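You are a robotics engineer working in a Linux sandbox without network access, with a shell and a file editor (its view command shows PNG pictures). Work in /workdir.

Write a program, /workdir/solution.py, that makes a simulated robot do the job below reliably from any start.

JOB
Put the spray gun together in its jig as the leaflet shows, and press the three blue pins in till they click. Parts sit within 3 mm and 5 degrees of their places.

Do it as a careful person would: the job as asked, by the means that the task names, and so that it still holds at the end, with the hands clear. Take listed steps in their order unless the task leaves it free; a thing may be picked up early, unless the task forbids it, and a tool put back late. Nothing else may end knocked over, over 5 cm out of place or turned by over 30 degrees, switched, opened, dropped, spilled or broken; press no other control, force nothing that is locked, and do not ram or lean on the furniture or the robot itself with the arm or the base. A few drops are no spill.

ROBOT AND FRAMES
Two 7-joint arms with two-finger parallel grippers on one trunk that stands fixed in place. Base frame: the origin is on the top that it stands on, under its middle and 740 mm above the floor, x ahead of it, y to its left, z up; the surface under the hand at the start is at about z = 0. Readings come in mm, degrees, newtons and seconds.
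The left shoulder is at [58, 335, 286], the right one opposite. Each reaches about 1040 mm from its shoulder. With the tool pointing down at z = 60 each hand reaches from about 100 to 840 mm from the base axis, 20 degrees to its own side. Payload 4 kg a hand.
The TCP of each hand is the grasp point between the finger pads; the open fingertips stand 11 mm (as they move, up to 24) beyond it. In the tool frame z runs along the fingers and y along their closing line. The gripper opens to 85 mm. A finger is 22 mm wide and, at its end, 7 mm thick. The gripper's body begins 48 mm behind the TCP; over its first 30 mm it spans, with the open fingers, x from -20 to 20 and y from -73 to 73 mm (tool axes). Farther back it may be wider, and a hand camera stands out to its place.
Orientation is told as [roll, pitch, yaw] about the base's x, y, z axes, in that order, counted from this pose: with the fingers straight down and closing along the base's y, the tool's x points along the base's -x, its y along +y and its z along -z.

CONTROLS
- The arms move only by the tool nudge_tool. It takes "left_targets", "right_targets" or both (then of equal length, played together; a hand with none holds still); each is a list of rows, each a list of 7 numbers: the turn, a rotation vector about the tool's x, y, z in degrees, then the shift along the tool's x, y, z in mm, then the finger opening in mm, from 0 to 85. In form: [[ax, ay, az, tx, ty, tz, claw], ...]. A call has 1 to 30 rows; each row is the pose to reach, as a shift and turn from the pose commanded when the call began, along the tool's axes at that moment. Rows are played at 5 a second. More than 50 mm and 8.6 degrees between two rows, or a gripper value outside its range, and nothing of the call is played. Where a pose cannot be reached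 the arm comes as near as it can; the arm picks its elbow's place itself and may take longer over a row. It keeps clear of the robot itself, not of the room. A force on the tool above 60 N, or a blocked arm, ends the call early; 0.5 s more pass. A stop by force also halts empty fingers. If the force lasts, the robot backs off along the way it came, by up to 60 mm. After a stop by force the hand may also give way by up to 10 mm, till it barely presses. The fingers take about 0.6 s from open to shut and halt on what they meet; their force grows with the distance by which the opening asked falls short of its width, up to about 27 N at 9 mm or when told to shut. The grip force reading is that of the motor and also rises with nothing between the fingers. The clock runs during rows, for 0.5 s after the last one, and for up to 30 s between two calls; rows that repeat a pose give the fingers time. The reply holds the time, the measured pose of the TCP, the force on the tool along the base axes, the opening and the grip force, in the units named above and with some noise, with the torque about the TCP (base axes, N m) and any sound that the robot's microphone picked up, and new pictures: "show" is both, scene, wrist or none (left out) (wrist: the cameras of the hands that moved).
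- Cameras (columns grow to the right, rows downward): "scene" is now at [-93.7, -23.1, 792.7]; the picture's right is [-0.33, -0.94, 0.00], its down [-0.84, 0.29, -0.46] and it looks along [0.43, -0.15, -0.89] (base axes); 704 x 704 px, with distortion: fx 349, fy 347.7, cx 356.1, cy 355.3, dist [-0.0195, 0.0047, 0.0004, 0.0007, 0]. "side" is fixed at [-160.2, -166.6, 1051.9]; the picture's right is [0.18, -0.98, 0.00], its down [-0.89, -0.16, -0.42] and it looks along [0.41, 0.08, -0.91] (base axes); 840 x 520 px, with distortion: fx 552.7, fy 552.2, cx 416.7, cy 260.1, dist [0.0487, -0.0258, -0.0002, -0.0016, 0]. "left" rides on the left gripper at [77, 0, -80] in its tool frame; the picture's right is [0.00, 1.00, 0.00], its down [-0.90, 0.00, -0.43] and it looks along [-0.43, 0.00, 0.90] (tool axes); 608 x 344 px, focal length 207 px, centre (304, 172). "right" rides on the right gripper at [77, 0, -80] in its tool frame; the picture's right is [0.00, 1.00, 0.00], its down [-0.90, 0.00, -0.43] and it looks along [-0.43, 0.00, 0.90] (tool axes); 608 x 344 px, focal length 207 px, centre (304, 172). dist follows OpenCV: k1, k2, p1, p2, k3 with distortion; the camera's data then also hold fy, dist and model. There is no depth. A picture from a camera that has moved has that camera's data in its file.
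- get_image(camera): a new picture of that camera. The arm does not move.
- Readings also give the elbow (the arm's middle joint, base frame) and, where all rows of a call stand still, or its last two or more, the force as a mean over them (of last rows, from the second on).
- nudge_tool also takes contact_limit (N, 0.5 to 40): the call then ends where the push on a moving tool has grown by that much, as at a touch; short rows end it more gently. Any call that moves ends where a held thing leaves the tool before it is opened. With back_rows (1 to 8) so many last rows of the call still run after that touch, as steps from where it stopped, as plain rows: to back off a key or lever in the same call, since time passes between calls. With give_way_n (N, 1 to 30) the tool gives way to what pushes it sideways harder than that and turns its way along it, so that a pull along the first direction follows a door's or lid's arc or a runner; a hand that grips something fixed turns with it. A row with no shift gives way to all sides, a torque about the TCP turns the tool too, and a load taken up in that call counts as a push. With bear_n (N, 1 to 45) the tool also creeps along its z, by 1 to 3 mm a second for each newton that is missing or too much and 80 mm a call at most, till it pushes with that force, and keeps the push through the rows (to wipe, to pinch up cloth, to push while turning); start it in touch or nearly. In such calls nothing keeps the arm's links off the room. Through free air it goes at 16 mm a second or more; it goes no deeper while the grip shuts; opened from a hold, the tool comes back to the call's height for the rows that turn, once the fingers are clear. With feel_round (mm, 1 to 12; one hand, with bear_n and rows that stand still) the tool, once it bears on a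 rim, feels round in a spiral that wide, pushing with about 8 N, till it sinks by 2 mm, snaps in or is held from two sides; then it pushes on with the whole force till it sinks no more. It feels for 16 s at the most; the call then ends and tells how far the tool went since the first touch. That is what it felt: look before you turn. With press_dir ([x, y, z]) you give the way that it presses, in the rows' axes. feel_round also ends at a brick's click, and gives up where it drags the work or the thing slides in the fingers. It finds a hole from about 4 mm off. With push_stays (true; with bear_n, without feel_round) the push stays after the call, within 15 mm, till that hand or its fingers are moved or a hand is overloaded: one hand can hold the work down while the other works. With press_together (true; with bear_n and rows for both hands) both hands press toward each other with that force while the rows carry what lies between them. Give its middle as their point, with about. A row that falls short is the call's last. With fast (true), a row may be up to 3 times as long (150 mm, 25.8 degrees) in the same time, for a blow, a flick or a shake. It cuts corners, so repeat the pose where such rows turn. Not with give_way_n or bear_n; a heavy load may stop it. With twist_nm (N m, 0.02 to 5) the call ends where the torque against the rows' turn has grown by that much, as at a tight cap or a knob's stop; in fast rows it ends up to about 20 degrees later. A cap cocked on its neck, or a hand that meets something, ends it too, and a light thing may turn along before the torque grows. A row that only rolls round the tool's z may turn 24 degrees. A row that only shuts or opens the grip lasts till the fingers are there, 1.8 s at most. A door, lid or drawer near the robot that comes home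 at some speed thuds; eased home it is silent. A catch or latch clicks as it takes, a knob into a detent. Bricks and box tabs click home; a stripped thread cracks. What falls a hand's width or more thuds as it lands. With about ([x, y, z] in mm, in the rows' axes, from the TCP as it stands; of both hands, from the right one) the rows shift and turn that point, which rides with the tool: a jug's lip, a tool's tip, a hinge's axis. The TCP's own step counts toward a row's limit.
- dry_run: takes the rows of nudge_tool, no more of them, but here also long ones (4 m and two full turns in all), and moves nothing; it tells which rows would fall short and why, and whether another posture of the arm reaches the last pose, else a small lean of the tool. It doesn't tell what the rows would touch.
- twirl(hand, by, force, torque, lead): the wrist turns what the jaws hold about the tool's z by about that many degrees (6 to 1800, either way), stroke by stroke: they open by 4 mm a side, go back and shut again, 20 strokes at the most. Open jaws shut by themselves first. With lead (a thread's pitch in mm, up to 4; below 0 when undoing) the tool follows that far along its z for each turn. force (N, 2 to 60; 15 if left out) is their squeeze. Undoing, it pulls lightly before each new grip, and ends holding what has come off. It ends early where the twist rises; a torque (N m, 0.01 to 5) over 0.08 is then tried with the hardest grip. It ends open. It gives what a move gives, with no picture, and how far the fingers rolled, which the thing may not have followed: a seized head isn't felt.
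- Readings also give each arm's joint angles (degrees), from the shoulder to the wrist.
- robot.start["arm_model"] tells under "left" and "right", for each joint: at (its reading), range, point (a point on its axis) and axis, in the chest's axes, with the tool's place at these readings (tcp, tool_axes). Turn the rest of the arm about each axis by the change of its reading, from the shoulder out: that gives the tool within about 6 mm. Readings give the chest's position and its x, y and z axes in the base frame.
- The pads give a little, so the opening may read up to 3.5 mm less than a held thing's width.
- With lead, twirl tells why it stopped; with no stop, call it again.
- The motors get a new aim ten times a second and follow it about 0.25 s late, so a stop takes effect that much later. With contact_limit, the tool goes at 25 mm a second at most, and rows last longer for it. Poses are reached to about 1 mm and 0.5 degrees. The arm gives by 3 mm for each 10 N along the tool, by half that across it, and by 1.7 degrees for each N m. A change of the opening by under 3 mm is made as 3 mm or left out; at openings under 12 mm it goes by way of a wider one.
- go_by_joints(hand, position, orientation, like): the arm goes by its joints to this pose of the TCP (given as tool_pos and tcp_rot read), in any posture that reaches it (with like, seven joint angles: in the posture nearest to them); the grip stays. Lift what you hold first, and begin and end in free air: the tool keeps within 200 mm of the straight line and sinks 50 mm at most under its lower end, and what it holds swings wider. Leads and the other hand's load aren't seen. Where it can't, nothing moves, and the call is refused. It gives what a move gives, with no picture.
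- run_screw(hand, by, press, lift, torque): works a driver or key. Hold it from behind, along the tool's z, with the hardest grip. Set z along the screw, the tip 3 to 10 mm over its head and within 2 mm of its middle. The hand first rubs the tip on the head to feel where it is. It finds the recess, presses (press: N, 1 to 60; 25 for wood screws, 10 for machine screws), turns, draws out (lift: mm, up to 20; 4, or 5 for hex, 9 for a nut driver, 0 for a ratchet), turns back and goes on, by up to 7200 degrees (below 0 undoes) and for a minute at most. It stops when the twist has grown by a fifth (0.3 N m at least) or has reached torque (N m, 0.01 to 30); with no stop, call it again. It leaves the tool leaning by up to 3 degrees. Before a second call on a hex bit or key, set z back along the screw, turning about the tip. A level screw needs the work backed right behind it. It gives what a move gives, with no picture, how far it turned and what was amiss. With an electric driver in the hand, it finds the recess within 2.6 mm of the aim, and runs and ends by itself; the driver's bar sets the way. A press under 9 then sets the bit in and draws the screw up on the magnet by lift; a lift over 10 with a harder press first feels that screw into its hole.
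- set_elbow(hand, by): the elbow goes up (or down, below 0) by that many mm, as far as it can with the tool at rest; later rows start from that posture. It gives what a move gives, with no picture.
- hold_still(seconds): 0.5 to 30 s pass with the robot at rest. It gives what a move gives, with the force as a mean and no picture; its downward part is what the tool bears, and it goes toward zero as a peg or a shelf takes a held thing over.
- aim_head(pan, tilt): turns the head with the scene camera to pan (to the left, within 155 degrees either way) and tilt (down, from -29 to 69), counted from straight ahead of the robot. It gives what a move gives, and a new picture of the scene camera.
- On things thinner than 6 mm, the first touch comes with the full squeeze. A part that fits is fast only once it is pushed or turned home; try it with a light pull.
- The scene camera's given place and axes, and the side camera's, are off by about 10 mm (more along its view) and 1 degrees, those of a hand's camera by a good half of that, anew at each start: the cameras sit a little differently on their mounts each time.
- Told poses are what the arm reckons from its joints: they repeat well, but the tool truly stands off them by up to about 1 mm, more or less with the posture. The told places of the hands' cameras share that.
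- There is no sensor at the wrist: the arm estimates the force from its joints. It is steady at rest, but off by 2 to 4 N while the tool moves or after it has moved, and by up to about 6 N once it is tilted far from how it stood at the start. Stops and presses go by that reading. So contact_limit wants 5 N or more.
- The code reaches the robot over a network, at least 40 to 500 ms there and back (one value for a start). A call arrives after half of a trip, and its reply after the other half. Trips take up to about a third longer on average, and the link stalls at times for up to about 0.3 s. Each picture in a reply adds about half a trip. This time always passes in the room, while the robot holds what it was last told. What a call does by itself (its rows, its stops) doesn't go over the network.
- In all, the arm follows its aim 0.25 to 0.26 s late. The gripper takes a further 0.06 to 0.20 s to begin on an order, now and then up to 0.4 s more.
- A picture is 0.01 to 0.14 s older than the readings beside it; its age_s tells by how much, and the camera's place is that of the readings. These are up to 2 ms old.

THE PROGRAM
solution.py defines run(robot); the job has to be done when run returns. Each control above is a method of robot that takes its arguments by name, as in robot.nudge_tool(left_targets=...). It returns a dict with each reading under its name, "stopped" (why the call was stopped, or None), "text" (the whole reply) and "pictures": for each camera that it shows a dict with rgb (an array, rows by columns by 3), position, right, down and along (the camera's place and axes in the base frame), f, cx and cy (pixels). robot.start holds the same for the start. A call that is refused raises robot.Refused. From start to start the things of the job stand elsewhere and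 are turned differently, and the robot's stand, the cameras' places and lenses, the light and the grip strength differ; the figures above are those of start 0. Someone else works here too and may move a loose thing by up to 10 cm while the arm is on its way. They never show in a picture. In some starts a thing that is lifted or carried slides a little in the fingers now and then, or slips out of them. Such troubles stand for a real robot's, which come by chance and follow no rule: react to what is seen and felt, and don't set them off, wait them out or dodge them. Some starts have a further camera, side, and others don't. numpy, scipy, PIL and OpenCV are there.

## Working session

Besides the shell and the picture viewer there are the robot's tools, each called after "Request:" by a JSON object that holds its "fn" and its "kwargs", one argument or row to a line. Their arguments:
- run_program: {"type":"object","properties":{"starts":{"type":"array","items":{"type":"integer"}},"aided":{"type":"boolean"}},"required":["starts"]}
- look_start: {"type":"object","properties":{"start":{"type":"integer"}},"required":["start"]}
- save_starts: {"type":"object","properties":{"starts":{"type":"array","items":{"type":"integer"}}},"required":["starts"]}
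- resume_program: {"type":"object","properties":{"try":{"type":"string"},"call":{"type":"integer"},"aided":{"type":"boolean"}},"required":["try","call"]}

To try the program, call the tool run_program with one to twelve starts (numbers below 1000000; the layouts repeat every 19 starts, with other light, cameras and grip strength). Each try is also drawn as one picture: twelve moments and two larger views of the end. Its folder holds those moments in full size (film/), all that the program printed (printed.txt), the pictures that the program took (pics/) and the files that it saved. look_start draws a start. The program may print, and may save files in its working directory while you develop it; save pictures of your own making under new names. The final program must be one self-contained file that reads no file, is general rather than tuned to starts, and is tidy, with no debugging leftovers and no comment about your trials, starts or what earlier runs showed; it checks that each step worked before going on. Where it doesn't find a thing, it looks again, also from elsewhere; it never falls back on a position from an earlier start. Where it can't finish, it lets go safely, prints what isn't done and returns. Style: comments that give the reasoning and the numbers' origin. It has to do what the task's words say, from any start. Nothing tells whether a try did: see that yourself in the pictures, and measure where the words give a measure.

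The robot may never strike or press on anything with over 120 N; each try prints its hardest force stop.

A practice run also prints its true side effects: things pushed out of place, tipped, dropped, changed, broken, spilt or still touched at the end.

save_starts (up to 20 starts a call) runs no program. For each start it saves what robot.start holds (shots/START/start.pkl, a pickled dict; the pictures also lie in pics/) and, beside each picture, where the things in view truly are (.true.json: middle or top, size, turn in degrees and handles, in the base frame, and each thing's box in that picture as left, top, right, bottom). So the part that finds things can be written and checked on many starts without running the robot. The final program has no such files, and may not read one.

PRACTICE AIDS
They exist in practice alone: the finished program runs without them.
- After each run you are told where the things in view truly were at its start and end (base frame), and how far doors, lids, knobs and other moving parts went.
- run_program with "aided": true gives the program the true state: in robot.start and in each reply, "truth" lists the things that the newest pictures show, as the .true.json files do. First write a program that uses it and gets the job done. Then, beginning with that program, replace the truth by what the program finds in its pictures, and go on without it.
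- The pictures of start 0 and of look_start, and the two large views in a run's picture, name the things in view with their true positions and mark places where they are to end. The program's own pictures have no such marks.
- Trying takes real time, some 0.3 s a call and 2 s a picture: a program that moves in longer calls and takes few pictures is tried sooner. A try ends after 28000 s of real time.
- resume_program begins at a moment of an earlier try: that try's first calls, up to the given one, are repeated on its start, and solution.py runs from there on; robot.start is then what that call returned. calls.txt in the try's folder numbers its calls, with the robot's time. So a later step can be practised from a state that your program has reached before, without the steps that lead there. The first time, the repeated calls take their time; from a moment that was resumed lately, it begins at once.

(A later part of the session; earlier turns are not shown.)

View /workdir/tmp/m0.jpg

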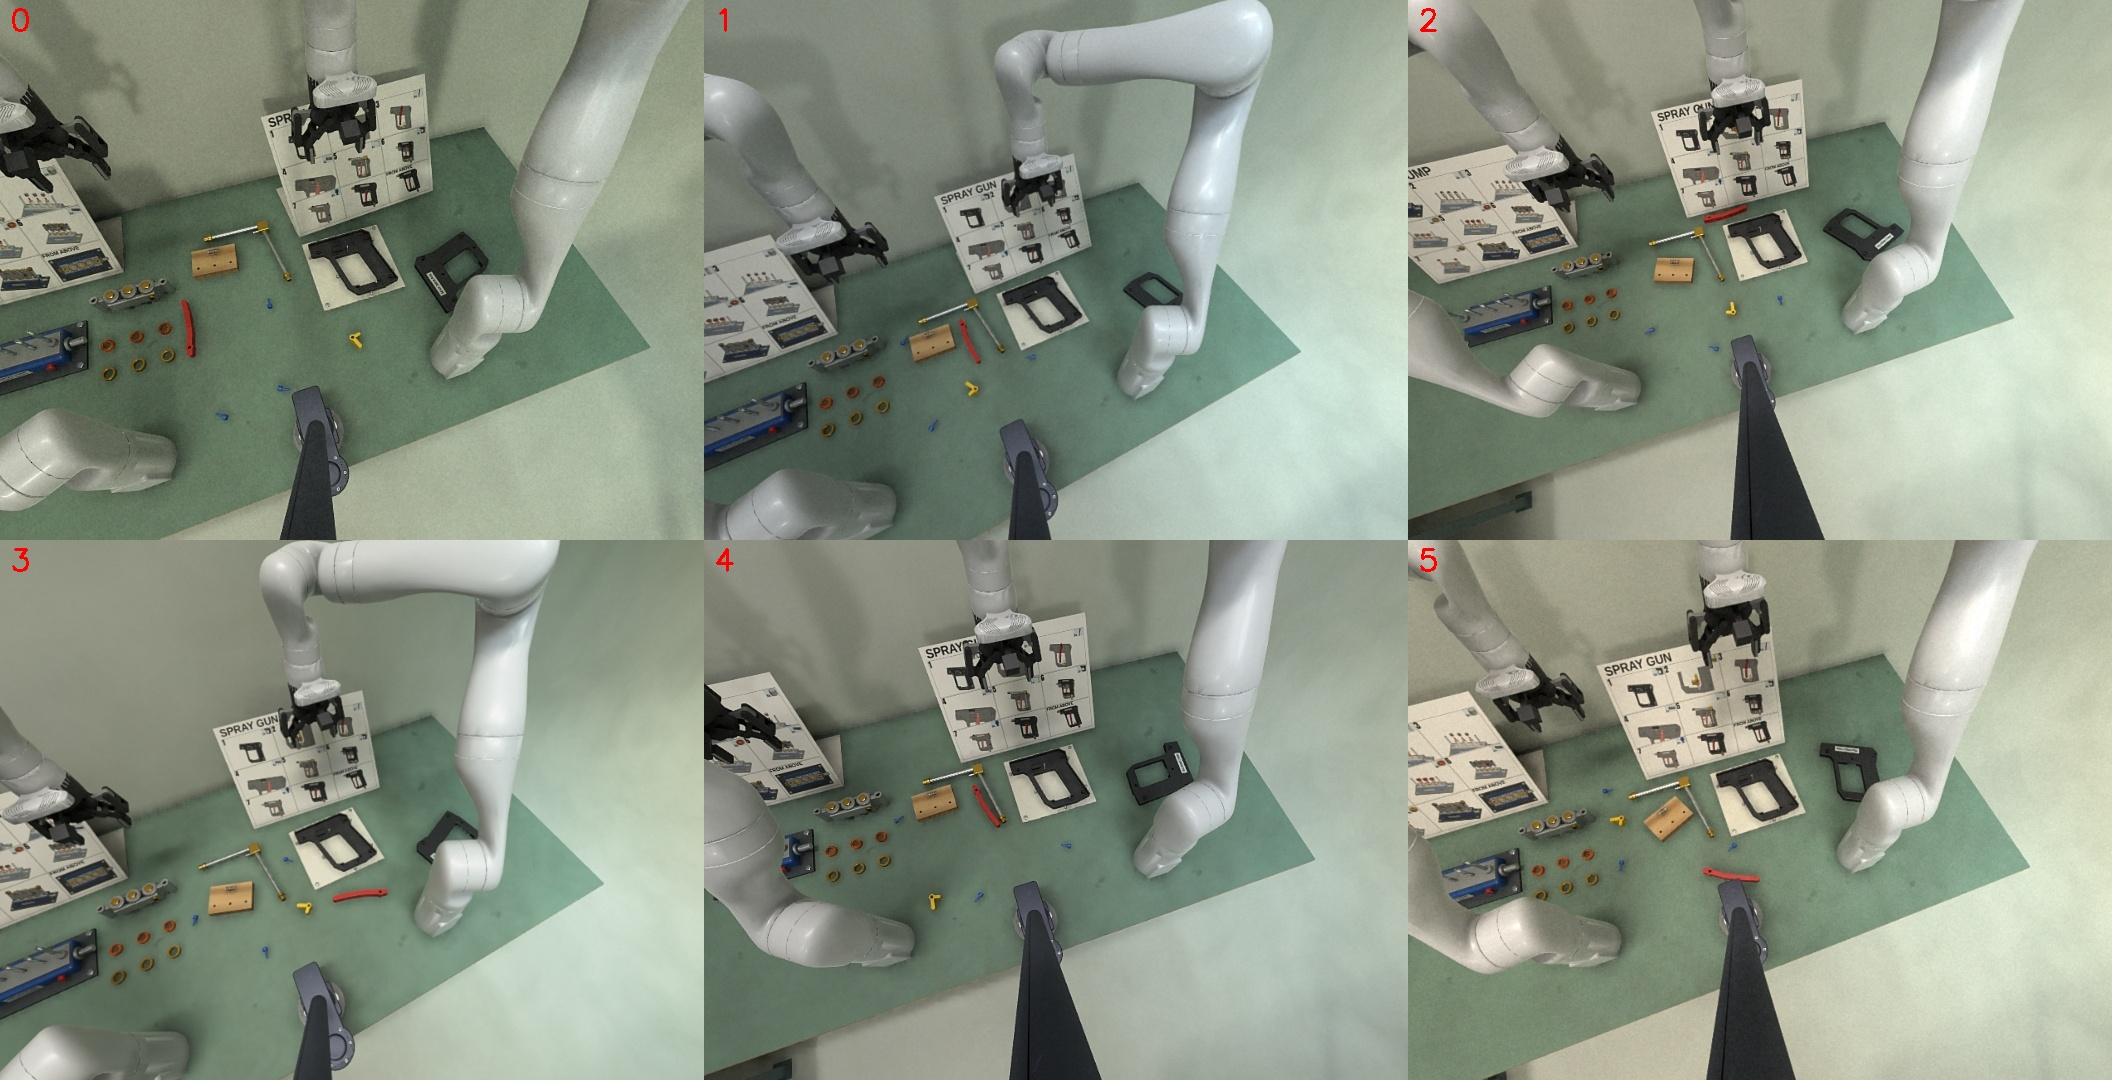

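View /workdir/tmp/m2.jpg

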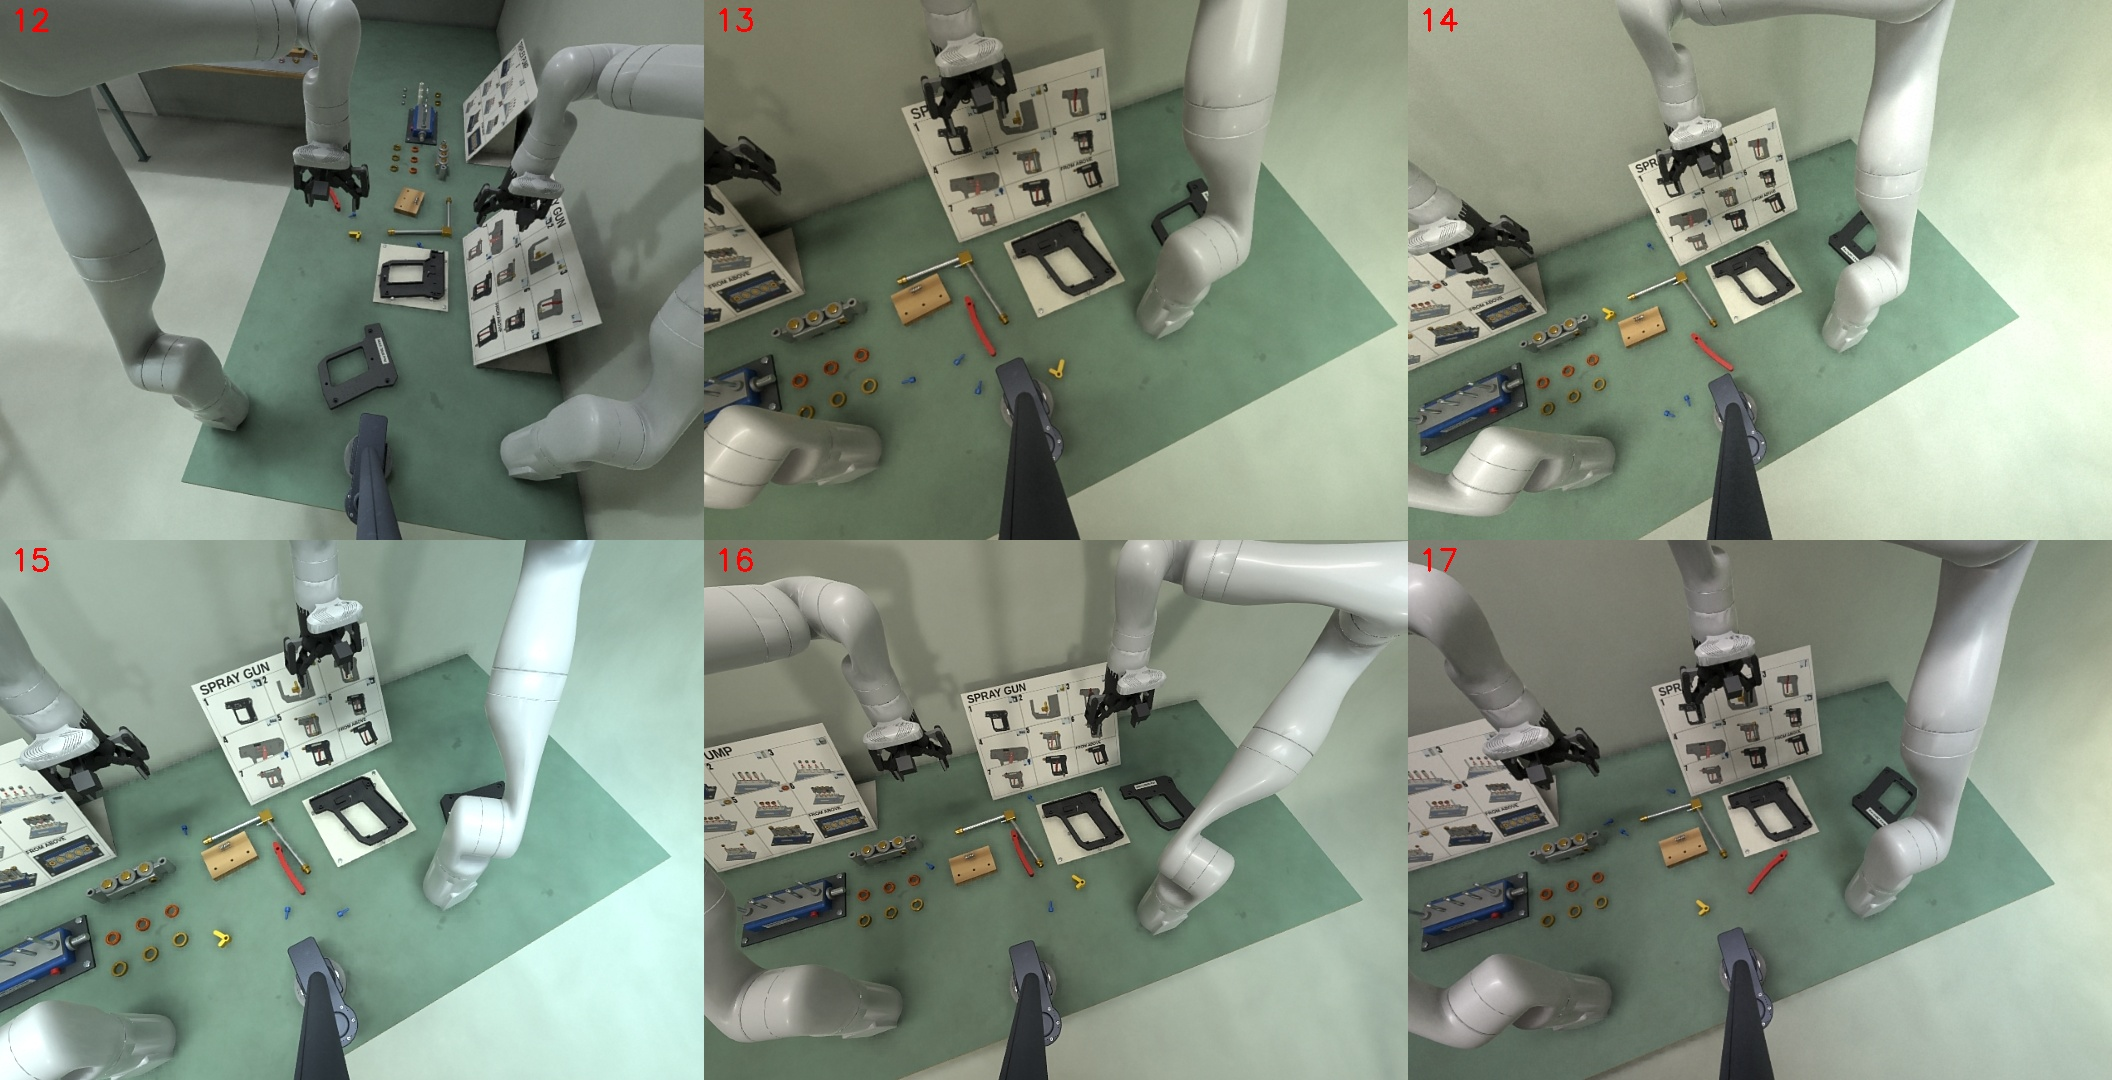

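```bash
mkdir -p /workdir/dev; cd /workdir; cat > dev/base0.py <<'EOF'
import numpy as np, cv2, pickle, time
from scipy.spatial.transform import Rotation as Rot
R0=np.diag([-1.,1.,-1.])
def rpy(r,p,y): return Rot.from_euler('xyz',[r,p,y],degrees=True).as_matrix()@R0
def to_rpy(R): return Rot.from_matrix(R@R0).as_euler('xyz',degrees=True)
class Bot:
    def __init__(s,robot):
        s.r=robot; s.last=robot.start; s.cmd={}; s.grip={}; s.n=0
        for h in('left','right'):
            s.sync(h); s.grip[h]=min(85.,s.last[h+'_finger_gap'])
    def meas(s,h): return np.array(s.last[h+'_tool_pos'],float),rpy(*s.last[h+'_tcp_rot'])
    def sync(s,h): s.cmd[h]=s.meas(h)
    def move(s,h,p=None,R=None,grip=None,step=40,astep=8,hold=0,**kw):
        p0,Ra=s.cmd[h]
        p=p0 if p is None else np.array(p,float); R=Ra if R is None else R
        g=s.grip[h] if grip is None else grip
        rv=Rot.from_matrix(Ra.T@R).as_rotvec(degrees=True)
        n=int(max(1,np.ceil(np.linalg.norm(p-p0)/step),np.ceil(np.linalg.norm(rv)/astep)))
        poses=[(p0+(p-p0)*k/n,Ra@Rot.from_rotvec(rv*k/n,degrees=True).as_matrix()) for k in range(1,n+1)]
        poses+=[poses[-1]]*hold
        while poses:
            ch,poses=poses[:30],poses[30:]
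            pc,Rc=s.cmd[h]
            rows=[[*map(float,Rot.from_matrix(Rc.T@Rk).as_rotvec(degrees=True)),*map(float,Rc.T@(pk-pc)),float(g)] for pk,Rk in ch]
            s.last=s.r.nudge_tool(**{h+'_targets':rows},**kw)
            s.cmd[h]=ch[-1]; s.grip[h]=g
            if s.last['stopped']:
                print('STOP',s.last['stopped']); s.sync(h); break
        pm,Rm=s.meas(h)
        print(h,'want',np.round(p,1),np.round(to_rpy(R),1),'got',pm,s.last[h+'_tcp_rot'],'F',s.last[h+'_force'],'gap',s.last[h+'_finger_gap'],s.last[h+'_grasp_force'],'t',s.last['time_s'])
        return s.last
    def pic(s,c,name=None):
        r=s.r.get_image(camera=c); p=r['pictures'][c]
        d=dict(p); d['truth']=r.get('truth'); d['state']={k:v for k,v in s.last.items() if k not in('pictures',)}
        pickle.dump(d,open((name or f'p{s.n:03d}')+'.pkl','wb')); s.n+=1
        return p
CAM=np.array([77,0,-80.]); ALONG=np.array([-.4304,0,.9027])
def look_pose(target,R,dist):
    return np.array(target)-R@ALONG*dist-R@CAM
EOF
cat dev/base0.py > solution.py; cat >> solution.py <<'EOF'
def run(robot):
    b=Bot(robot)
    print(robot.start.keys()); print(robot.start.get('truth'))
    yaw=5; c=np.array([609,-291,133.]); Rz=Rot.from_euler('z',yaw,degrees=True).as_matrix()
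    R=rpy(0,-37.5,yaw)
    mid=c+Rz@[-30,0,0]
    r=b.move('right',look_pose(mid,R,270),R)
    print(r['text']); print(r.keys())
    b.pic('right','leaf_all')
    up=Rz@[.454,0,.891]; lf=Rz@[0,1,0]
    for i,v in enumerate((75,-15,-90)):
        for j,u in enumerate((135,0,-135)):
            b.move('right',look_pose(mid+up*v+lf*u,R,150),R)
            b.pic('right',f'leaf_{i}{j}')
    b.move('right',[380,-199,200],rpy(0,0,0))
    b.move('right',[400,-199,90],rpy(0,0,0)); b.pic('right','shell_a')
    r=robot.dry_run(right_targets=[[0,0,0,0,0,10,85]]); print(r)
EOF
```

```text
(no output)
```

Request:
{"fn": "run_program", "kwargs": {
  "starts": [0],
  "aided": true
}}

```text
start 0: the program ran to its end; ended at 29 s after 24 calls; force stops 0; side effects: none; picture: runs/002_start0/film.png
truly, at the start (base frame, mm): safety catch middle [162.0, -141.0, 10.0], turned 101.0 degrees; trigger middle [322.0, 221.0, 10.0], turned 88.0 degrees; gun valve middle [471.0, 55.0, 10.0], turned -91.0 degrees; gun cover middle [264.0, -448.0, 7.0], turned 7.0 degrees; trigger spring middle [507.0, 132.0, 25.0], turned -95.0 degrees; push pin middle [326.0, 29.0, 6.0], turned -3.0 degrees; push pin middle [101.0, 185.0, 6.0], turned 50.0 degrees; push pin middle [112.0, 47.0, 6.0], turned -118.0 degrees; gun shell middle [364.0, -199.0, 20.0], turned -90.0 degrees; leaflet middle [609.0, -291.0, 133.0], turned -85.0 degrees; pump manifold middle [440.0, 330.0, 28.0], turned -90.0 degrees; parts block middle [485.0, 134.0, 11.0], turned -95.0 degrees; plunger seal middle [340.0, 277.0, 5.0], turned -90.0 degrees; plunger seal middle [340.0, 341.0, 5.0], turned -90.0 degrees; plunger seal middle [340.0, 405.0, 5.0], turned -90.0 degrees; brass ring middle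 [270.0, 277.0, 5.0], turned -90.0 degrees
truly, at the end (base frame, mm): safety catch middle [162.0, -141.0, 10.0], turned 101.0 degrees; trigger middle [322.0, 221.0, 10.0], turned 88.0 degrees; gun valve middle [471.0, 55.0, 10.0], turned -91.0 degrees; gun cover middle [264.0, -448.0, 7.0], turned 7.0 degrees; trigger spring middle [507.0, 132.0, 25.0], turned -95.0 degrees; push pin middle [326.0, 29.0, 6.0], turned -3.0 degrees; push pin middle [101.0, 185.0, 6.0], turned 50.0 degrees; push pin middle [112.0, 47.0, 6.0], turned -118.0 degrees; gun shell middle [364.0, -199.0, 20.0], turned -90.0 degrees; leaflet middle [609.0, -291.0, 133.0], turned -85.0 degrees; pump manifold middle [440.0, 330.0, 28.0], turned -90.0 degrees; parts block middle [485.0, 134.0, 11.0], turned -95.0 degrees; plunger seal middle [340.0, 277.0, 5.0], turned -90.0 degrees; plunger seal middle [340.0, 341.0, 5.0], turned -90.0 degrees; plunger seal middle [340.0, 405.0, 5.0], turned -90.0 degrees; brass ring middle [270.0, 277.0, 5.0], turned -90.0 degrees
 got [ 380.  -199.6  200.6] [-0.6, -0.3, -0.2] F [1.6, -1.8, -1.8] gap 85.1 0.0 t 27.8
right want [ 400. -199.   90.] [0. 0. 0.] got [ 400.7 -199.8   89.5] [-0.4, 0.1, -0.1] F [-0.3, -1.6, -0.5] gap 85.1 0.0 t 29.0
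{'stopped': None, 'text': 'every row is in reach', 'every row is in reach': '', 'truth': [{'name': 'safety catch', 'centre': [162.0, -141.0, 10.0], 'size': [28.0, 37.0, 19.0], 'yaw': 101.0, 'tilt': 1, 'foot_top_z': [0.0, 19.0]}, {'name': 'trigger', 'centre': [322.0, 221.0, 10.0], 'size': [19.0, 146.0, 19.0], 'yaw': 88.0, 'tilt': 0, 'foot_top_z': [0.0, 19.0]}, {'name': 'gun valve', 'centre': [471.0, 55.0, 10.0], 'size': [194.0, 202.0, 19.0], 'yaw': -91.0, 'tilt': 0, 'foot_top_z': [0.0, 19.0]}, {'name': 'gun cover', 'centre': [264.0, -448.0, 7.0], 'size': [187.0, 182.0, 14.0], 'yaw': 7.0, 'tilt': 0, 'foot_top_z': [0.0, 14.0]}, {'name': 'trigger spring', 'centre': [507.0, 132.0, 25.0], 'size': [25.0, 11.0, 11.0], 'yaw': -95.0, 'tilt': 0, 'foot_top_z': [20.0, 31.0]}, {'name': 'push pin', 'centre': [326.0, 29.0, 6.0], 'size': [12.0, 12.0, 27.0], 'yaw': -3.0, 'tilt': 90, 'foot_top_z': [0.0, 12.0]}, {'name': 'push pin', 'centre': [101.0, 185.0, 6.0], 'size': [12.0, 12.0, 27.0], 'yaw': 50.0, 'tilt': 90, 'foot_top_z': [0.0, 12.0]}, {'name': 'push pin', 'centre': [112.0, 47.0, 6.0], 'size': [12.0, 12.0, 27.0], 'yaw': -118.0, 'tilt': 90, 'foot_top_z': [0.0, 12.0]}, {'name': 'gun shell', 'centre': [364.0, -199.0, 20.0], 'size': [187.0, 182.0, 28.0], 'yaw': -90.0, 'tilt': 0, 'foot_top_z': [6.0, 34.0]}, {'name': 'leaflet', 'centre': [609.0, -291.0, 133.0], 'size': [420.0, 193.0, 265.0], 'yaw': -85.0, 'tilt': 0, 'foot_top_z': [0.0, 265.0]}, {'name': 'pump manifold', 'centre': [440.0, 330.0, 28.0], 'size': [176.0, 50.0, 56.0], 'yaw': -90.0, 'tilt': 0, 'foot_top_z': [0.0, 56.0]}, {'name': 'parts block', 'centre': [485.0, 134.0, 11.0], 'size': [110.0, 76.0, 22.0], 'yaw': -95.0, 'tilt': 0, 'foot_top_z': [0.0, 23.0]}, {'name': 'plunger seal', 'centre': [340.0, 277.0, 5.0], 'size': [28.0, 28.0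, 9.0], 'yaw': -90.0, 'tilt': 0, 'foot_top_z': [0.0, 9.0]}, {'name': 'plunger seal', 'centre': [340.0, 341.0, 5.0], 'size': [28.0, 28.0, 9.0], 'yaw': -90.0, 'tilt': 0, 'foot_top_z': [0.0, 9.0]}, {'name': 'plunger seal', 'centre': [340.0, 405.0, 5.0], 'size': [28.0, 28.0, 9.0], 'yaw': -90.0, 'tilt': 0, 'foot_top_z': [0.0, 9.0]}, {'name': 'brass ring', 'centre': [270.0, 277.0, 5.0], 'size': [30.0, 30.0, 10.0], 'yaw': -90.0, 'tilt': 0, 'foot_top_z': [0.0, 10.0]}], 'pictures': {}}
```

```bash
cd /workdir; ls -R runs/002_start0 | head -80; cut -c1-400 runs/002_start0/printed.txt; cat runs/002_start0/calls.txt | cut -c1-200
```

```text
runs/002_start0:
calls.txt
film
film.png
leaf_00.pkl
leaf_01.pkl
leaf_02.pkl
leaf_10.pkl
leaf_11.pkl
leaf_12.pkl
leaf_20.pkl
leaf_21.pkl
leaf_22.pkl
leaf_all.pkl
pics
printed.txt
shell_a.pkl
solution.py

runs/002_start0/film:
00_0s.png
01_0s.png
02_6s.png
03_6s.png
04_13s.png
05_13s.png
06_20s.png
07_20s.png
08_28s.png
09_28s.png
10_29s.png
11_29s.png

runs/002_start0/pics:
000_left.json
000_left.png
000_right.json
000_right.png
000_scene.json
000_scene.png
000_side.json
000_side.png
002_right.json
002_right.png
005_right.json
005_right.png
007_right.json
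007_right.png
009_right.json
009_right.png
012_right.json
012_right.png
014_right.json
014_right.png
016_right.json
016_right.png
019_right.json
019_right.png
021_right.json
021_right.png
023_right.json
023_right.png
027_right.json
027_right.png
dict_keys(['stopped', 'text', 'time_s', 'left_tool_pos', 'left_tcp_rot', 'left_force', 'left_ft_torque', 'left_finger_gap', 'left_grasp_force', 'left_joint angles', 'left_elbow', 'right_tool_pos', 'right_tcp_rot', 'right_force', 'right_ft_torque', 'right_finger_gap', 'right_grasp_force', 'right_joint angles', 'right_elbow', 'chest position', 'chest axes', 'head pan, tilt', 'truth', 'pictures', 'ar
[{'name': 'safety catch', 'centre': [162.0, -141.0, 10.0], 'size': [28.0, 37.0, 19.0], 'yaw': 101.0, 'tilt': 1, 'foot_top_z': [0.0, 19.0]}, {'name': 'trigger', 'centre': [322.0, 221.0, 10.0], 'size': [19.0, 146.0, 19.0], 'yaw': 88.0, 'tilt': 0, 'foot_top_z': [0.0, 19.0]}, {'name': 'gun valve', 'centre': [471.0, 55.0, 10.0], 'size': [194.0, 202.0, 19.0], 'yaw': -91.0, 'tilt': 0, 'foot_top_z': [0.0,
right want [ 448.8 -305.   239. ] [  0.  -37.5   5. ] got [ 449.2 -304.3  239.2] [0.1, -37.7, 4.9] F [-1.0, 1.9, -0.3] gap 85.1 0.0 t 3.5
time_s: 3.5
left_tool_pos: [478.9, 257.0, 342.5]
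left_tcp_rot: [0.0, 0.0, 0.0]
left_force: [-0.4, 0.1, 0.5]
left_ft_torque: [-0.04, -0.05, -0.01]
left_finger_gap: 85.1
left_grasp_force: 0.0
left_joint angles: [-22.6, 21.9, -48.3, 80.4, 16.2, 84.9, 155.0]
left_elbow: [198.0, 394.9, 678.1]
right_tool_pos: [449.2, -304.3, 239.2]
right_tcp_rot: [0.1, -37.7, 4.9]
right_force: [-1.0, 1.9, -0.3]
right_ft_torque: [-0.13, -0.04, -0.11]
right_finger_gap: 85.1
right_grasp_force: 0.0
right_joint angles: [32.5, -4.3, 28.8, 138.7, 7.3, 7.4, 174.8]
right_elbow: [39.0, -350.0, 706.1]
right joints allow a turn about the tool's z of: [360.0, -70.0]
chest position: [-0.1, -0.1, 285.8]
chest axes: [[1.0, 0.0, 0.0], [0.0, 1.0, 0.0], [0.0, 0.0, 1.0]]
head pan, tilt: [-19.2, 62.8]
dict_keys(['stopped', 'text', 'time_s', 'left_tool_pos', 'left_tcp_rot', 'left_force', 'left_ft_torque', 'left_finger_gap', 'left_grasp_force', 'left_joint angles', 'left_elbow', 'right_tool_pos', 'right_tcp_rot', 'right_force', 'right_ft_torque', 'right_finger_gap', 'right_grasp_force', 'right_joint angles', 'right_elbow', "right joints allow a turn about the tool's z of", 'chest position', 'ches
right want [ 577.5 -158.2  251.4] [  0.  -37.5   5. ] got [ 577.6 -159.2  252.1] [0.1, -37.7, 4.8] F [-1.1, -0.2, -1.8] gap 85.1 0.1 t 6.3
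right want [ 589.3 -292.7  251.4] [  0.  -37.5   5. ] got [ 589.7 -293.6  251.9] [0.1, -37.7, 4.8] F [-2.7, 3.1, -0.4] gap 85.1 0.1 t 8.2
right want [ 601.  -427.2  251.4] [  0.  -37.5   5. ] got [ 601.3 -429.2  252.1] [0.2, -37.7, 4.8] F [-0.2, 2.3, -1.7] gap 85.1 0.1 t 9.9
right want [ 536.8 -161.8  171.2] [  0.  -37.5   5. ] got [ 536.9 -162.7  171.7] [0.0, -37.7, 4.8] F [0.1, -0.2, -1.2] gap 85.1 0.1 t 12.9
right want [ 548.6 -296.3  171.2] [  0.  -37.5   5. ] got [ 549.7 -295.7  171.3] [0.0, -37.6, 4.8] F [-2.6, -1.2, -1.4] gap 85.1 0.1 t 15.3
right want [ 560.3 -430.8  171.2] [  0.  -37.5   5. ] got [ 560.5 -431.1  171. ] [0.1, -37.6, 4.8] F [0.6, 1.6, -1.9] gap 85.1 0.1 t 17.1
right want [ 502.9 -164.8  104.3] [  0.  -37.5   5. ] got [ 503.4 -165.5  104.8] [0.0, -37.7, 4.9] F [0.3, -0.6, -1.4] gap 85.1 0.1 t 20.3
right want [ 514.6 -299.3  104.3] [  0.  -37.5   5. ] got [ 515.6 -298.8  104.7] [0.0, -37.7, 4.9] F [0.6, 3.0, -0.2] gap 85.1 0.0 t 22.6
right want [ 526.4 -433.7  104.3] [  0.  -37.5   5. ] got [ 527.5 -434.4  104.9] [0.2, -37.7, 4.9] F [-1.2, 2.0, -0.9] gap 85.1 0.0 t 24.3
right want [ 380. -199.  200.] [0. 0. 0.] got [ 380.  -199.6  200.6] [-0.6, -0.3, -0.2] F [1.6, -1.8, -1.8] gap 85.1 0.0 t 27.8
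right want [ 400. -199.   90.] [0. 0. 0.] got [ 400.7 -199.8   89.5] [-0.4, 0.1, -0.1] F [-0.3, -1.6, -0.5] gap 85.1 0.0 t 29.0
{'stopped': None, 'text': 'every row is in reach', 'every row is in reach': '', 'truth': [{'name': 'safety catch', 'centre': [162.0, -141.0, 10.0], 'size': [28.0, 37.0, 19.0], 'yaw': 101.0, 'tilt': 1, 'foot_top_z': [0.0, 19.0]}, {'name': 'trigger', 'centre': [322.0, 221.0, 10.0], 'size': [19.0, 146.0, 19.0], 'yaw': 88.0, 'tilt': 0, 'foot_top_z': [0.0, 19.0]}, {'name': 'gun valve', 'centre': [471.0
1 3.5 s nudge_tool
2 3.6 s get_image
3 6.3 s nudge_tool
4 6.4 s get_image
5 8.2 s nudge_tool
6 8.3 s get_image
7 9.9 s nudge_tool
8 10.1 s get_image
9 12.9 s nudge_tool
10 13.1 s get_image
11 15.3 s nudge_tool
12 15.4 s get_image
13 17.1 s nudge_tool
14 17.2 s get_image
15 20.3 s nudge_tool
16 20.4 s get_image
17 22.6 s nudge_tool
18 22.8 s get_image
19 24.3 s nudge_tool
20 24.4 s get_image
21 27.8 s nudge_tool
22 29.0 s nudge_tool
23 29.2 s get_image
24 29.4 s dry_run
```

```bash
cd /workdir; python3 -c "
import pickle,cv2,numpy as np
D='runs/002_start0/'
im=pickle.load(open(D+'leaf_all.pkl','rb'))['rgb'][::-1,::-1,::-1]
cv2.imwrite('tmp/a.png',cv2.resize(im,None,fx=2.5,fy=2.5,interpolation=cv2.INTER_CUBIC))
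rows=[]
for i in range(3):
    r=[]
    for j in range(3):
        im=pickle.load(open(D+f'leaf_{i}{j}.pkl','rb'))['rgb'][::-1,::-1,::-1][60:280,170:440]
        r.append(cv2.resize(im,None,fx=2.4,fy=2.4,interpolation=cv2.INTER_CUBIC))
    rows.append(np.hstack(r))
cv2.imwrite('tmp/b.png',np.vstack(rows))
"
```

```text
(no output)
```

View /workdir/tmp/a.png

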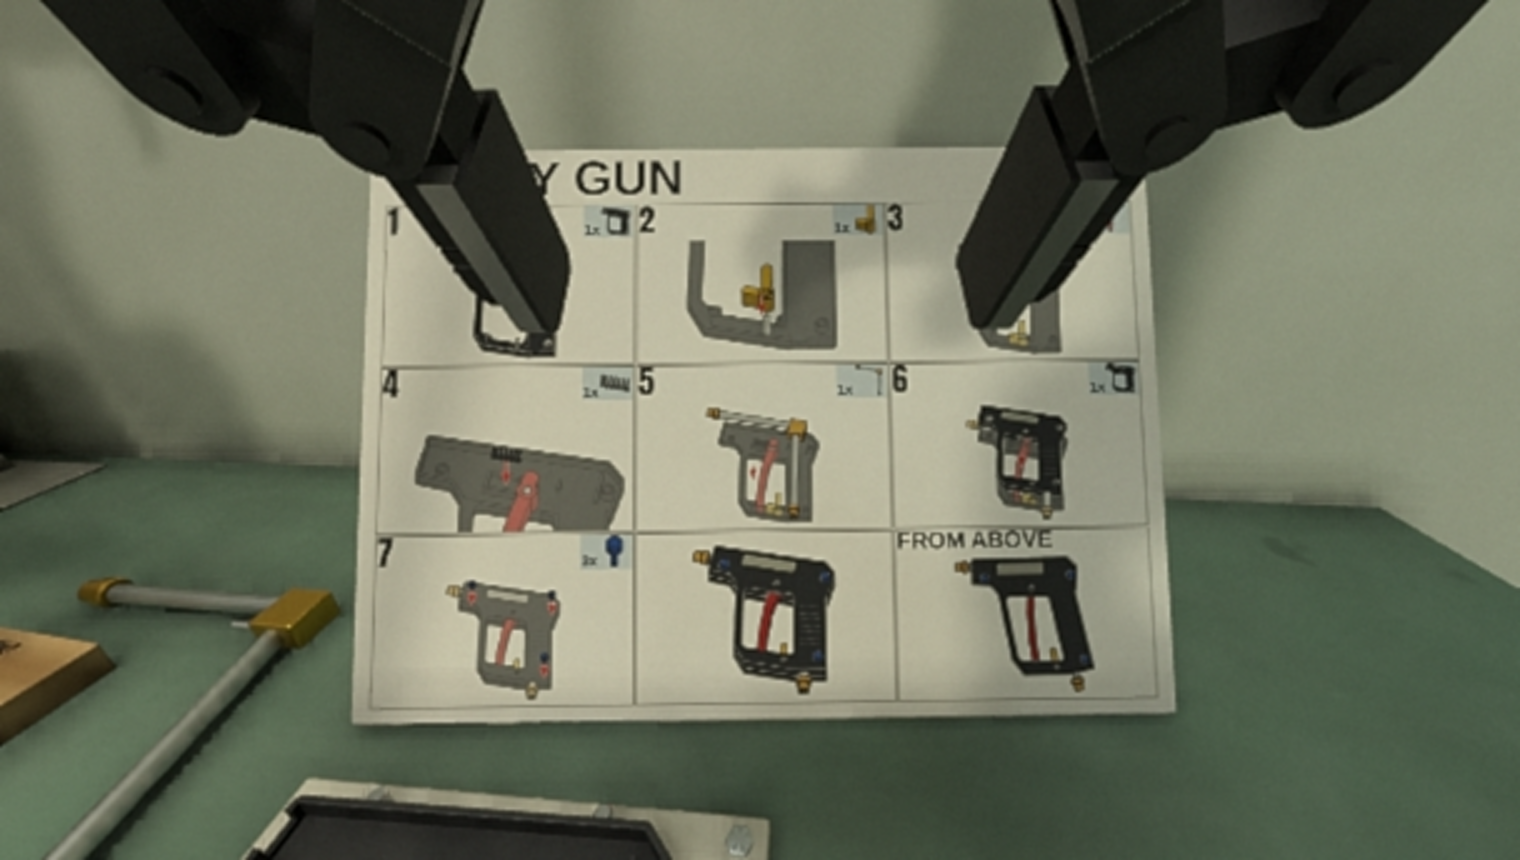

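View /workdir/tmp/b.png

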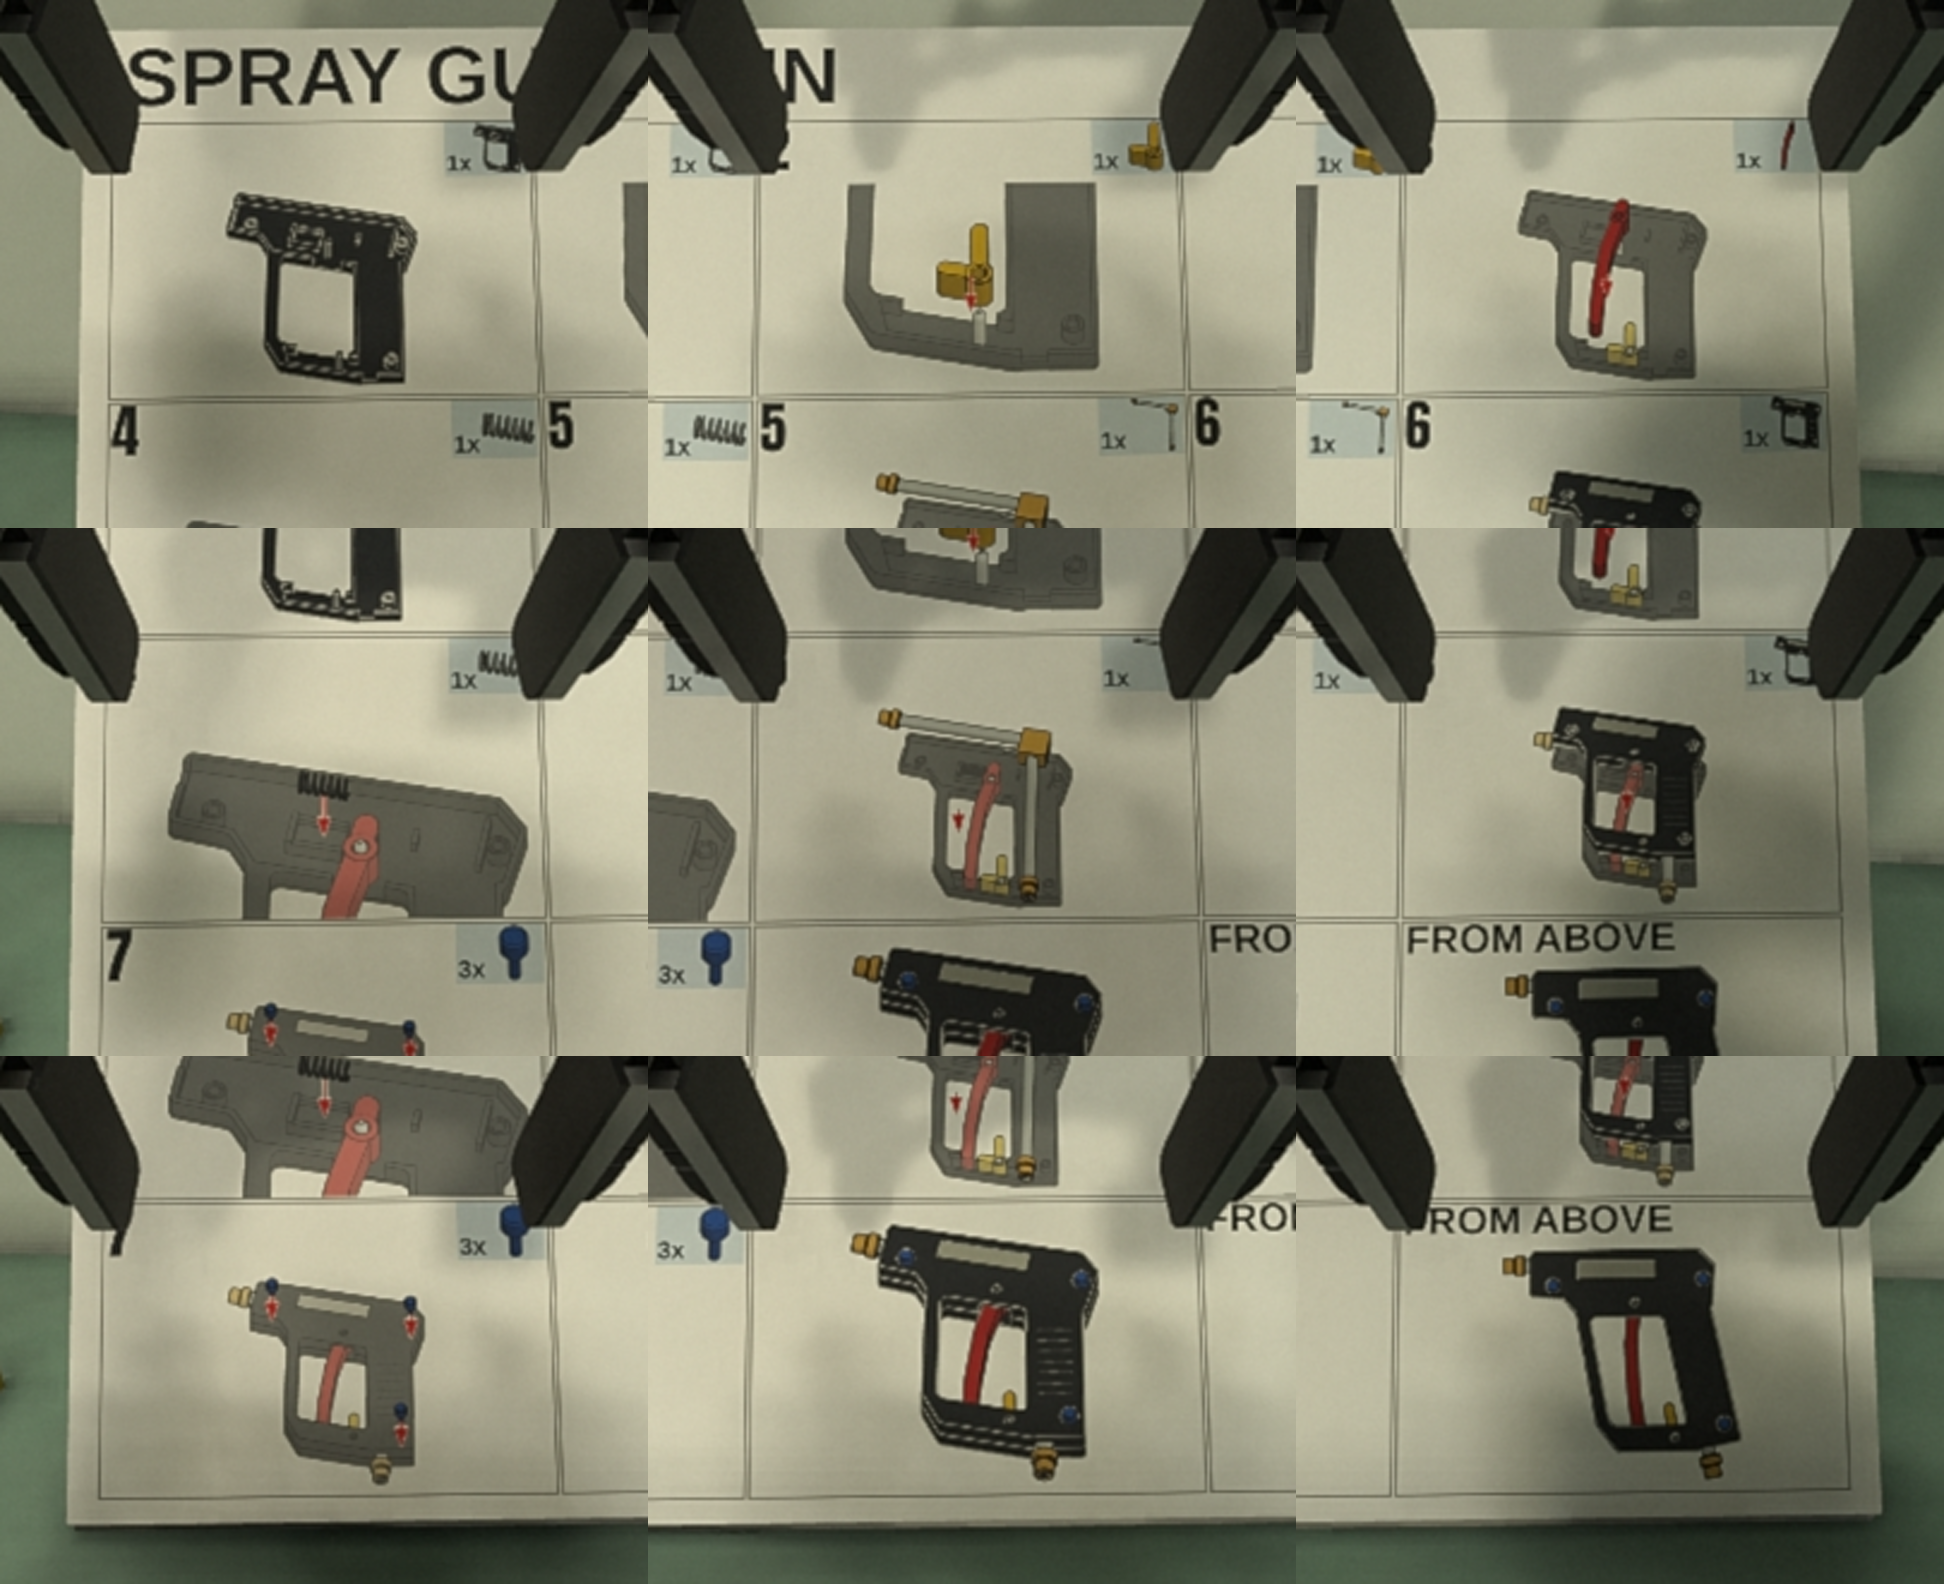

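```bash
cd /workdir; python3 -c "
import pickle
for s in range(19):
    d=pickle.load(open(f'shots/{s}/start.pkl','rb'))
    print(s,[(c,p['rgb'].shape[:2],p['f'],p['cx'],p['cy'],p.get('dist') is not None) for c,p in d['pictures'].items() if c!='side'], d['pictures']['scene']['position'], d['arm_model']['right']['point'][1], d['right_joint angles'])
"
cat dev/base0.py > solution.py; cat >> solution.py <<'EOF'
def run(robot):
    b=Bot(robot)
    def ring(h,name,c,dist,views):
        for k,(pitch,yaw) in enumerate(views):
            R=rpy(0,pitch,yaw)
            b.move(h,look_pose(c,R,dist),R,hold=1); b.pic(h,f'{name}_{k:02d}')
    b.move('right',[380,-199,200],rpy(0,0,0))
    for g in (85,60,40,20,10,0,85):
        b.move('right',grip=g,hold=3); b.pic('right',f'fing_{g}')
    ring('right','shell',[364,-199,25],190,[(25,0),(0,0),(0,45),(0,90),(25,90),(0,-45),(0,-90),(25,-90),(0,0)])
    for i,c in enumerate([(420,-150,25),(420,-200,25),(420,-250,25),(295,-250,25),(295,-200,25),(360,-170,25),(360,-260,25)]):
        ring('right',f'sh{i}',c,140,[(25,0),(0,0)])
    b.move('right',[300,-199,200],rpy(0,0,0))
    ring('right','cover',[264,-448,10],190,[(25,0),(0,0),(0,-60),(25,-60),(0,60)])
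    b.move('right',[300,-300,200],rpy(0,0,0))
    ring('right','catch',[162,-141,10],135,[(0,0),(0,60),(25,60),(0,120)])
    b.move('right',[300,-300,250],rpy(0,0,0))
    b.move('left',[400,200,200],rpy(0,0,0))
    ring('left','trig',[322,221,10],140,[(25,0),(0,0),(0,-60),(0,60)])
    b.move('left',[400,200,200],rpy(0,0,0))
    ring('left','spring',[500,132,25],135,[(25,0),(0,0),(-15,0),(0,-60),(0,60)])
    b.move('left',[400,200,200],rpy(0,0,0))
    ring('left','valve',[471,55,10],190,[(25,0),(0,0),(0,-45)])
    ring('left','pin',[326,29,6],135,[(25,0),(0,0),(0,-80)])
    b.move('left',[400,200,200],rpy(0,0,0))
EOF
```

```text
0 [('scene', (704, 704), 349.0, 356.1, 355.3, True), ('right', (344, 608), 206.8, 304.0, 172.0, False), ('left', (344, 608), 206.8, 304.0, 172.0, False)] [-93.7 -23.1 792.7] [58.3, -335.1, 0.0] [-18.8, 19.4, -56.3, 88.9, 16.1, 80.3, 141.3]
1 [('scene', (704, 704), 312.9, 356.1, 355.3, True), ('right', (344, 608), 206.8, 304.0, 172.0, False), ('left', (344, 608), 206.8, 304.0, 172.0, False)] [-88.4 -32.8 800.9] [57.6, -334.8, 0.0] [-26.2, 30.0, -59.9, 87.6, 26.4, 77.6, 143.8]
2 [('scene', (704, 704), 293.6, 356.1, 355.3, True), ('right', (344, 608), 206.8, 304.0, 172.0, False), ('left', (344, 608), 206.8, 304.0, 172.0, False)] [-101.5  -18.8  785.9] [60.6, -335.3, 0.0] [6.9, 21.7, -32.8, 82.0, 11.7, 79.7, 140.1]
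3 [('scene', (704, 704), 308.7, 356.1, 355.3, True), ('right', (344, 608), 206.8, 304.0, 172.0, False), ('left', (344, 608), 206.8, 304.0, 172.0, False)] [-90.9 -35.2 799.6] [57.7, -334.9, 0.0] [-25.0, 33.3, -65.0, 84.0, 30.2, 81.8, 139.4]
4 [('scene', (704, 704), 320.0, 356.1, 355.3, True), ('right', (344, 608), 206.8, 304.0, 172.0, False), ('left', (344, 608), 206.8, 304.0, 172.0, False)] [-102.   -19.9  785.9] [61.1, -335.3, 0.0] [11.7, 24.2, -30.5, 80.3, 12.3, 78.7, 137.6]
5 [('scene', (704, 704), 317.0, 356.1, 355.3, True), ('right', (344, 608), 206.8, 304.0, 172.0, False), ('left', (344, 608), 206.8, 304.0, 172.0, False)] [-102.   -20.2  785.9] [59.7, -335.4, 0.0] [-3.2, 19.2, -41.7, 80.6, 12.6, 85.0, 142.0]
6 [('scene', (704, 704), 370.0, 356.1, 355.3, True), ('right', (344, 608), 206.8, 304.0, 172.0, False), ('left', (344, 608), 206.8, 304.0, 172.0, False)] [-100.2  -13.7  786. ] [59.9, -335.4, 0.0] [-0.8, 19.9, -37.3, 88.7, 12.3, 75.4, 142.0]
7 [('scene', (704, 704), 294.2, 356.1, 355.3, True), ('right', (344, 608), 206.8, 304.0, 172.0, False), ('left', (344, 608), 206.8, 304.0, 172.0, False)] [-99.1 -26.9 789.7] [60.6, -335.3, 0.0] [6.7, 22.7, -33.3, 84.7, 12.6, 76.4, 139.1]
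8 [('scene', (704, 704), 367.9, 356.1, 355.3, True), ('right', (344, 608), 206.8, 304.0, 172.0, False), ('left', (344, 608), 206.8, 304.0, 172.0, False)] [-86.1 -16.8 797.7] [59.2, -335.3, 0.0] [-8.1, 20.8, -44.1, 94.6, 15.2, 70.8, 140.9]
9 [('scene', (704, 704), 280.4, 356.1, 355.3, True), ('right', (344, 608), 206.8, 304.0, 172.0, False), ('left', (344, 608), 206.8, 304.0, 172.0, False)] [-106.4  -30.   785.9] [57.1, -334.5, 0.0] [-32.6, 32.5, -63.1, 82.2, 29.0, 82.7, 149.6]
10 [('scene', (704, 704), 351.2, 356.1, 355.3, True), ('right', (344, 608), 206.8, 304.0, 172.0, False), ('left', (344, 608), 206.8, 304.0, 172.0, False)] [-99.9 -25.  788.6] [62.4, -334.8, 0.0] [27.0, 12.8, -15.6, 86.3, 3.5, 81.3, 137.2]
11 [('scene', (704, 704), 280.7, 356.1, 355.3, True), ('right', (344, 608), 206.8, 304.0, 172.0, False), ('left', (344, 608), 206.8, 304.0, 172.0, False)] [-102.4  -23.8  786.6] [64.2, -333.3, 0.0] [52.0, 24.2, 3.8, 70.7, -1.5, 85.2, 131.8]
12 [('scene', (704, 704), 335.8, 356.1, 355.3, True), ('right', (344, 608), 206.8, 304.0, 172.0, False), ('left', (344, 608), 206.8, 304.0, 172.0, False)] [-84.4  11.7 798.4] [59.6, -335.4, 0.0] [-4.2, 23.7, -25.4, 89.5, 10.6, 69.2, 156.9]
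13 [('scene', (704, 704), 378.9, 356.1, 355.3, True), ('right', (344, 608), 206.8, 304.0, 172.0, False), ('left', (344, 608), 206.8, 304.0, 172.0, False)] [-103.4  -26.5  786.7] [60.5, -335.4, 0.0] [5.1, 22.9, -35.3, 85.0, 13.4, 76.4, 138.5]
14 [('scene', (704, 704), 312.7, 356.1, 355.3, True), ('right', (344, 608), 206.8, 304.0, 172.0, False), ('left', (344, 608), 206.8, 304.0, 172.0, False)] [-97.5 -30.7 792.3] [59.9, -335.4, 0.0] [-0.6, 20.0, -37.6, 87.7, 12.5, 76.4, 141.7]
15 [('scene', (704, 704), 368.6, 356.1, 355.3, True), ('right', (344, 608), 206.8, 304.0, 172.0, False), ('left', (344, 608), 206.8, 304.0, 172.0, False)] [-98.8 -32.6 792. ] [56.8, -334.3, 0.0] [-36.1, 36.7, -79.2, 87.6, 36.1, 85.4, 136.1]
16 [('scene', (704, 704), 325.4, 356.1, 355.3, True), ('right', (344, 608), 206.8, 304.0, 172.0, False), ('left', (344, 608), 206.8, 304.0, 172.0, False)] [-89.9 -22.1 795.5] [64.6, -327.2, 0.0] [120.8, -44.0, 78.7, 102.2, 43.0, 88.9, 132.7]
17 [('scene', (704, 704), 328.9, 356.1, 355.3, True), ('right', (344, 608), 206.8, 304.0, 172.0, False), ('left', (344, 608), 206.8, 304.0, 172.0, False)] [-94.2 -24.  792.7] [60.1, -335.4, 0.0] [1.0, 20.3, -38.3, 81.0, 12.5, 82.9, 140.9]
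18 [('scene', (704, 704), 277.6, 356.1, 355.3, True), ('right', (344, 608), 206.8, 304.0, 172.0, False), ('left', (344, 608), 206.8, 304.0, 172.0, False)] [-94.  -37.1 797.8] [64.6, -327.2, 0.0] [121.1, -41.3, 79.6, 98.9, 40.5, 90.0, 135.2]
```

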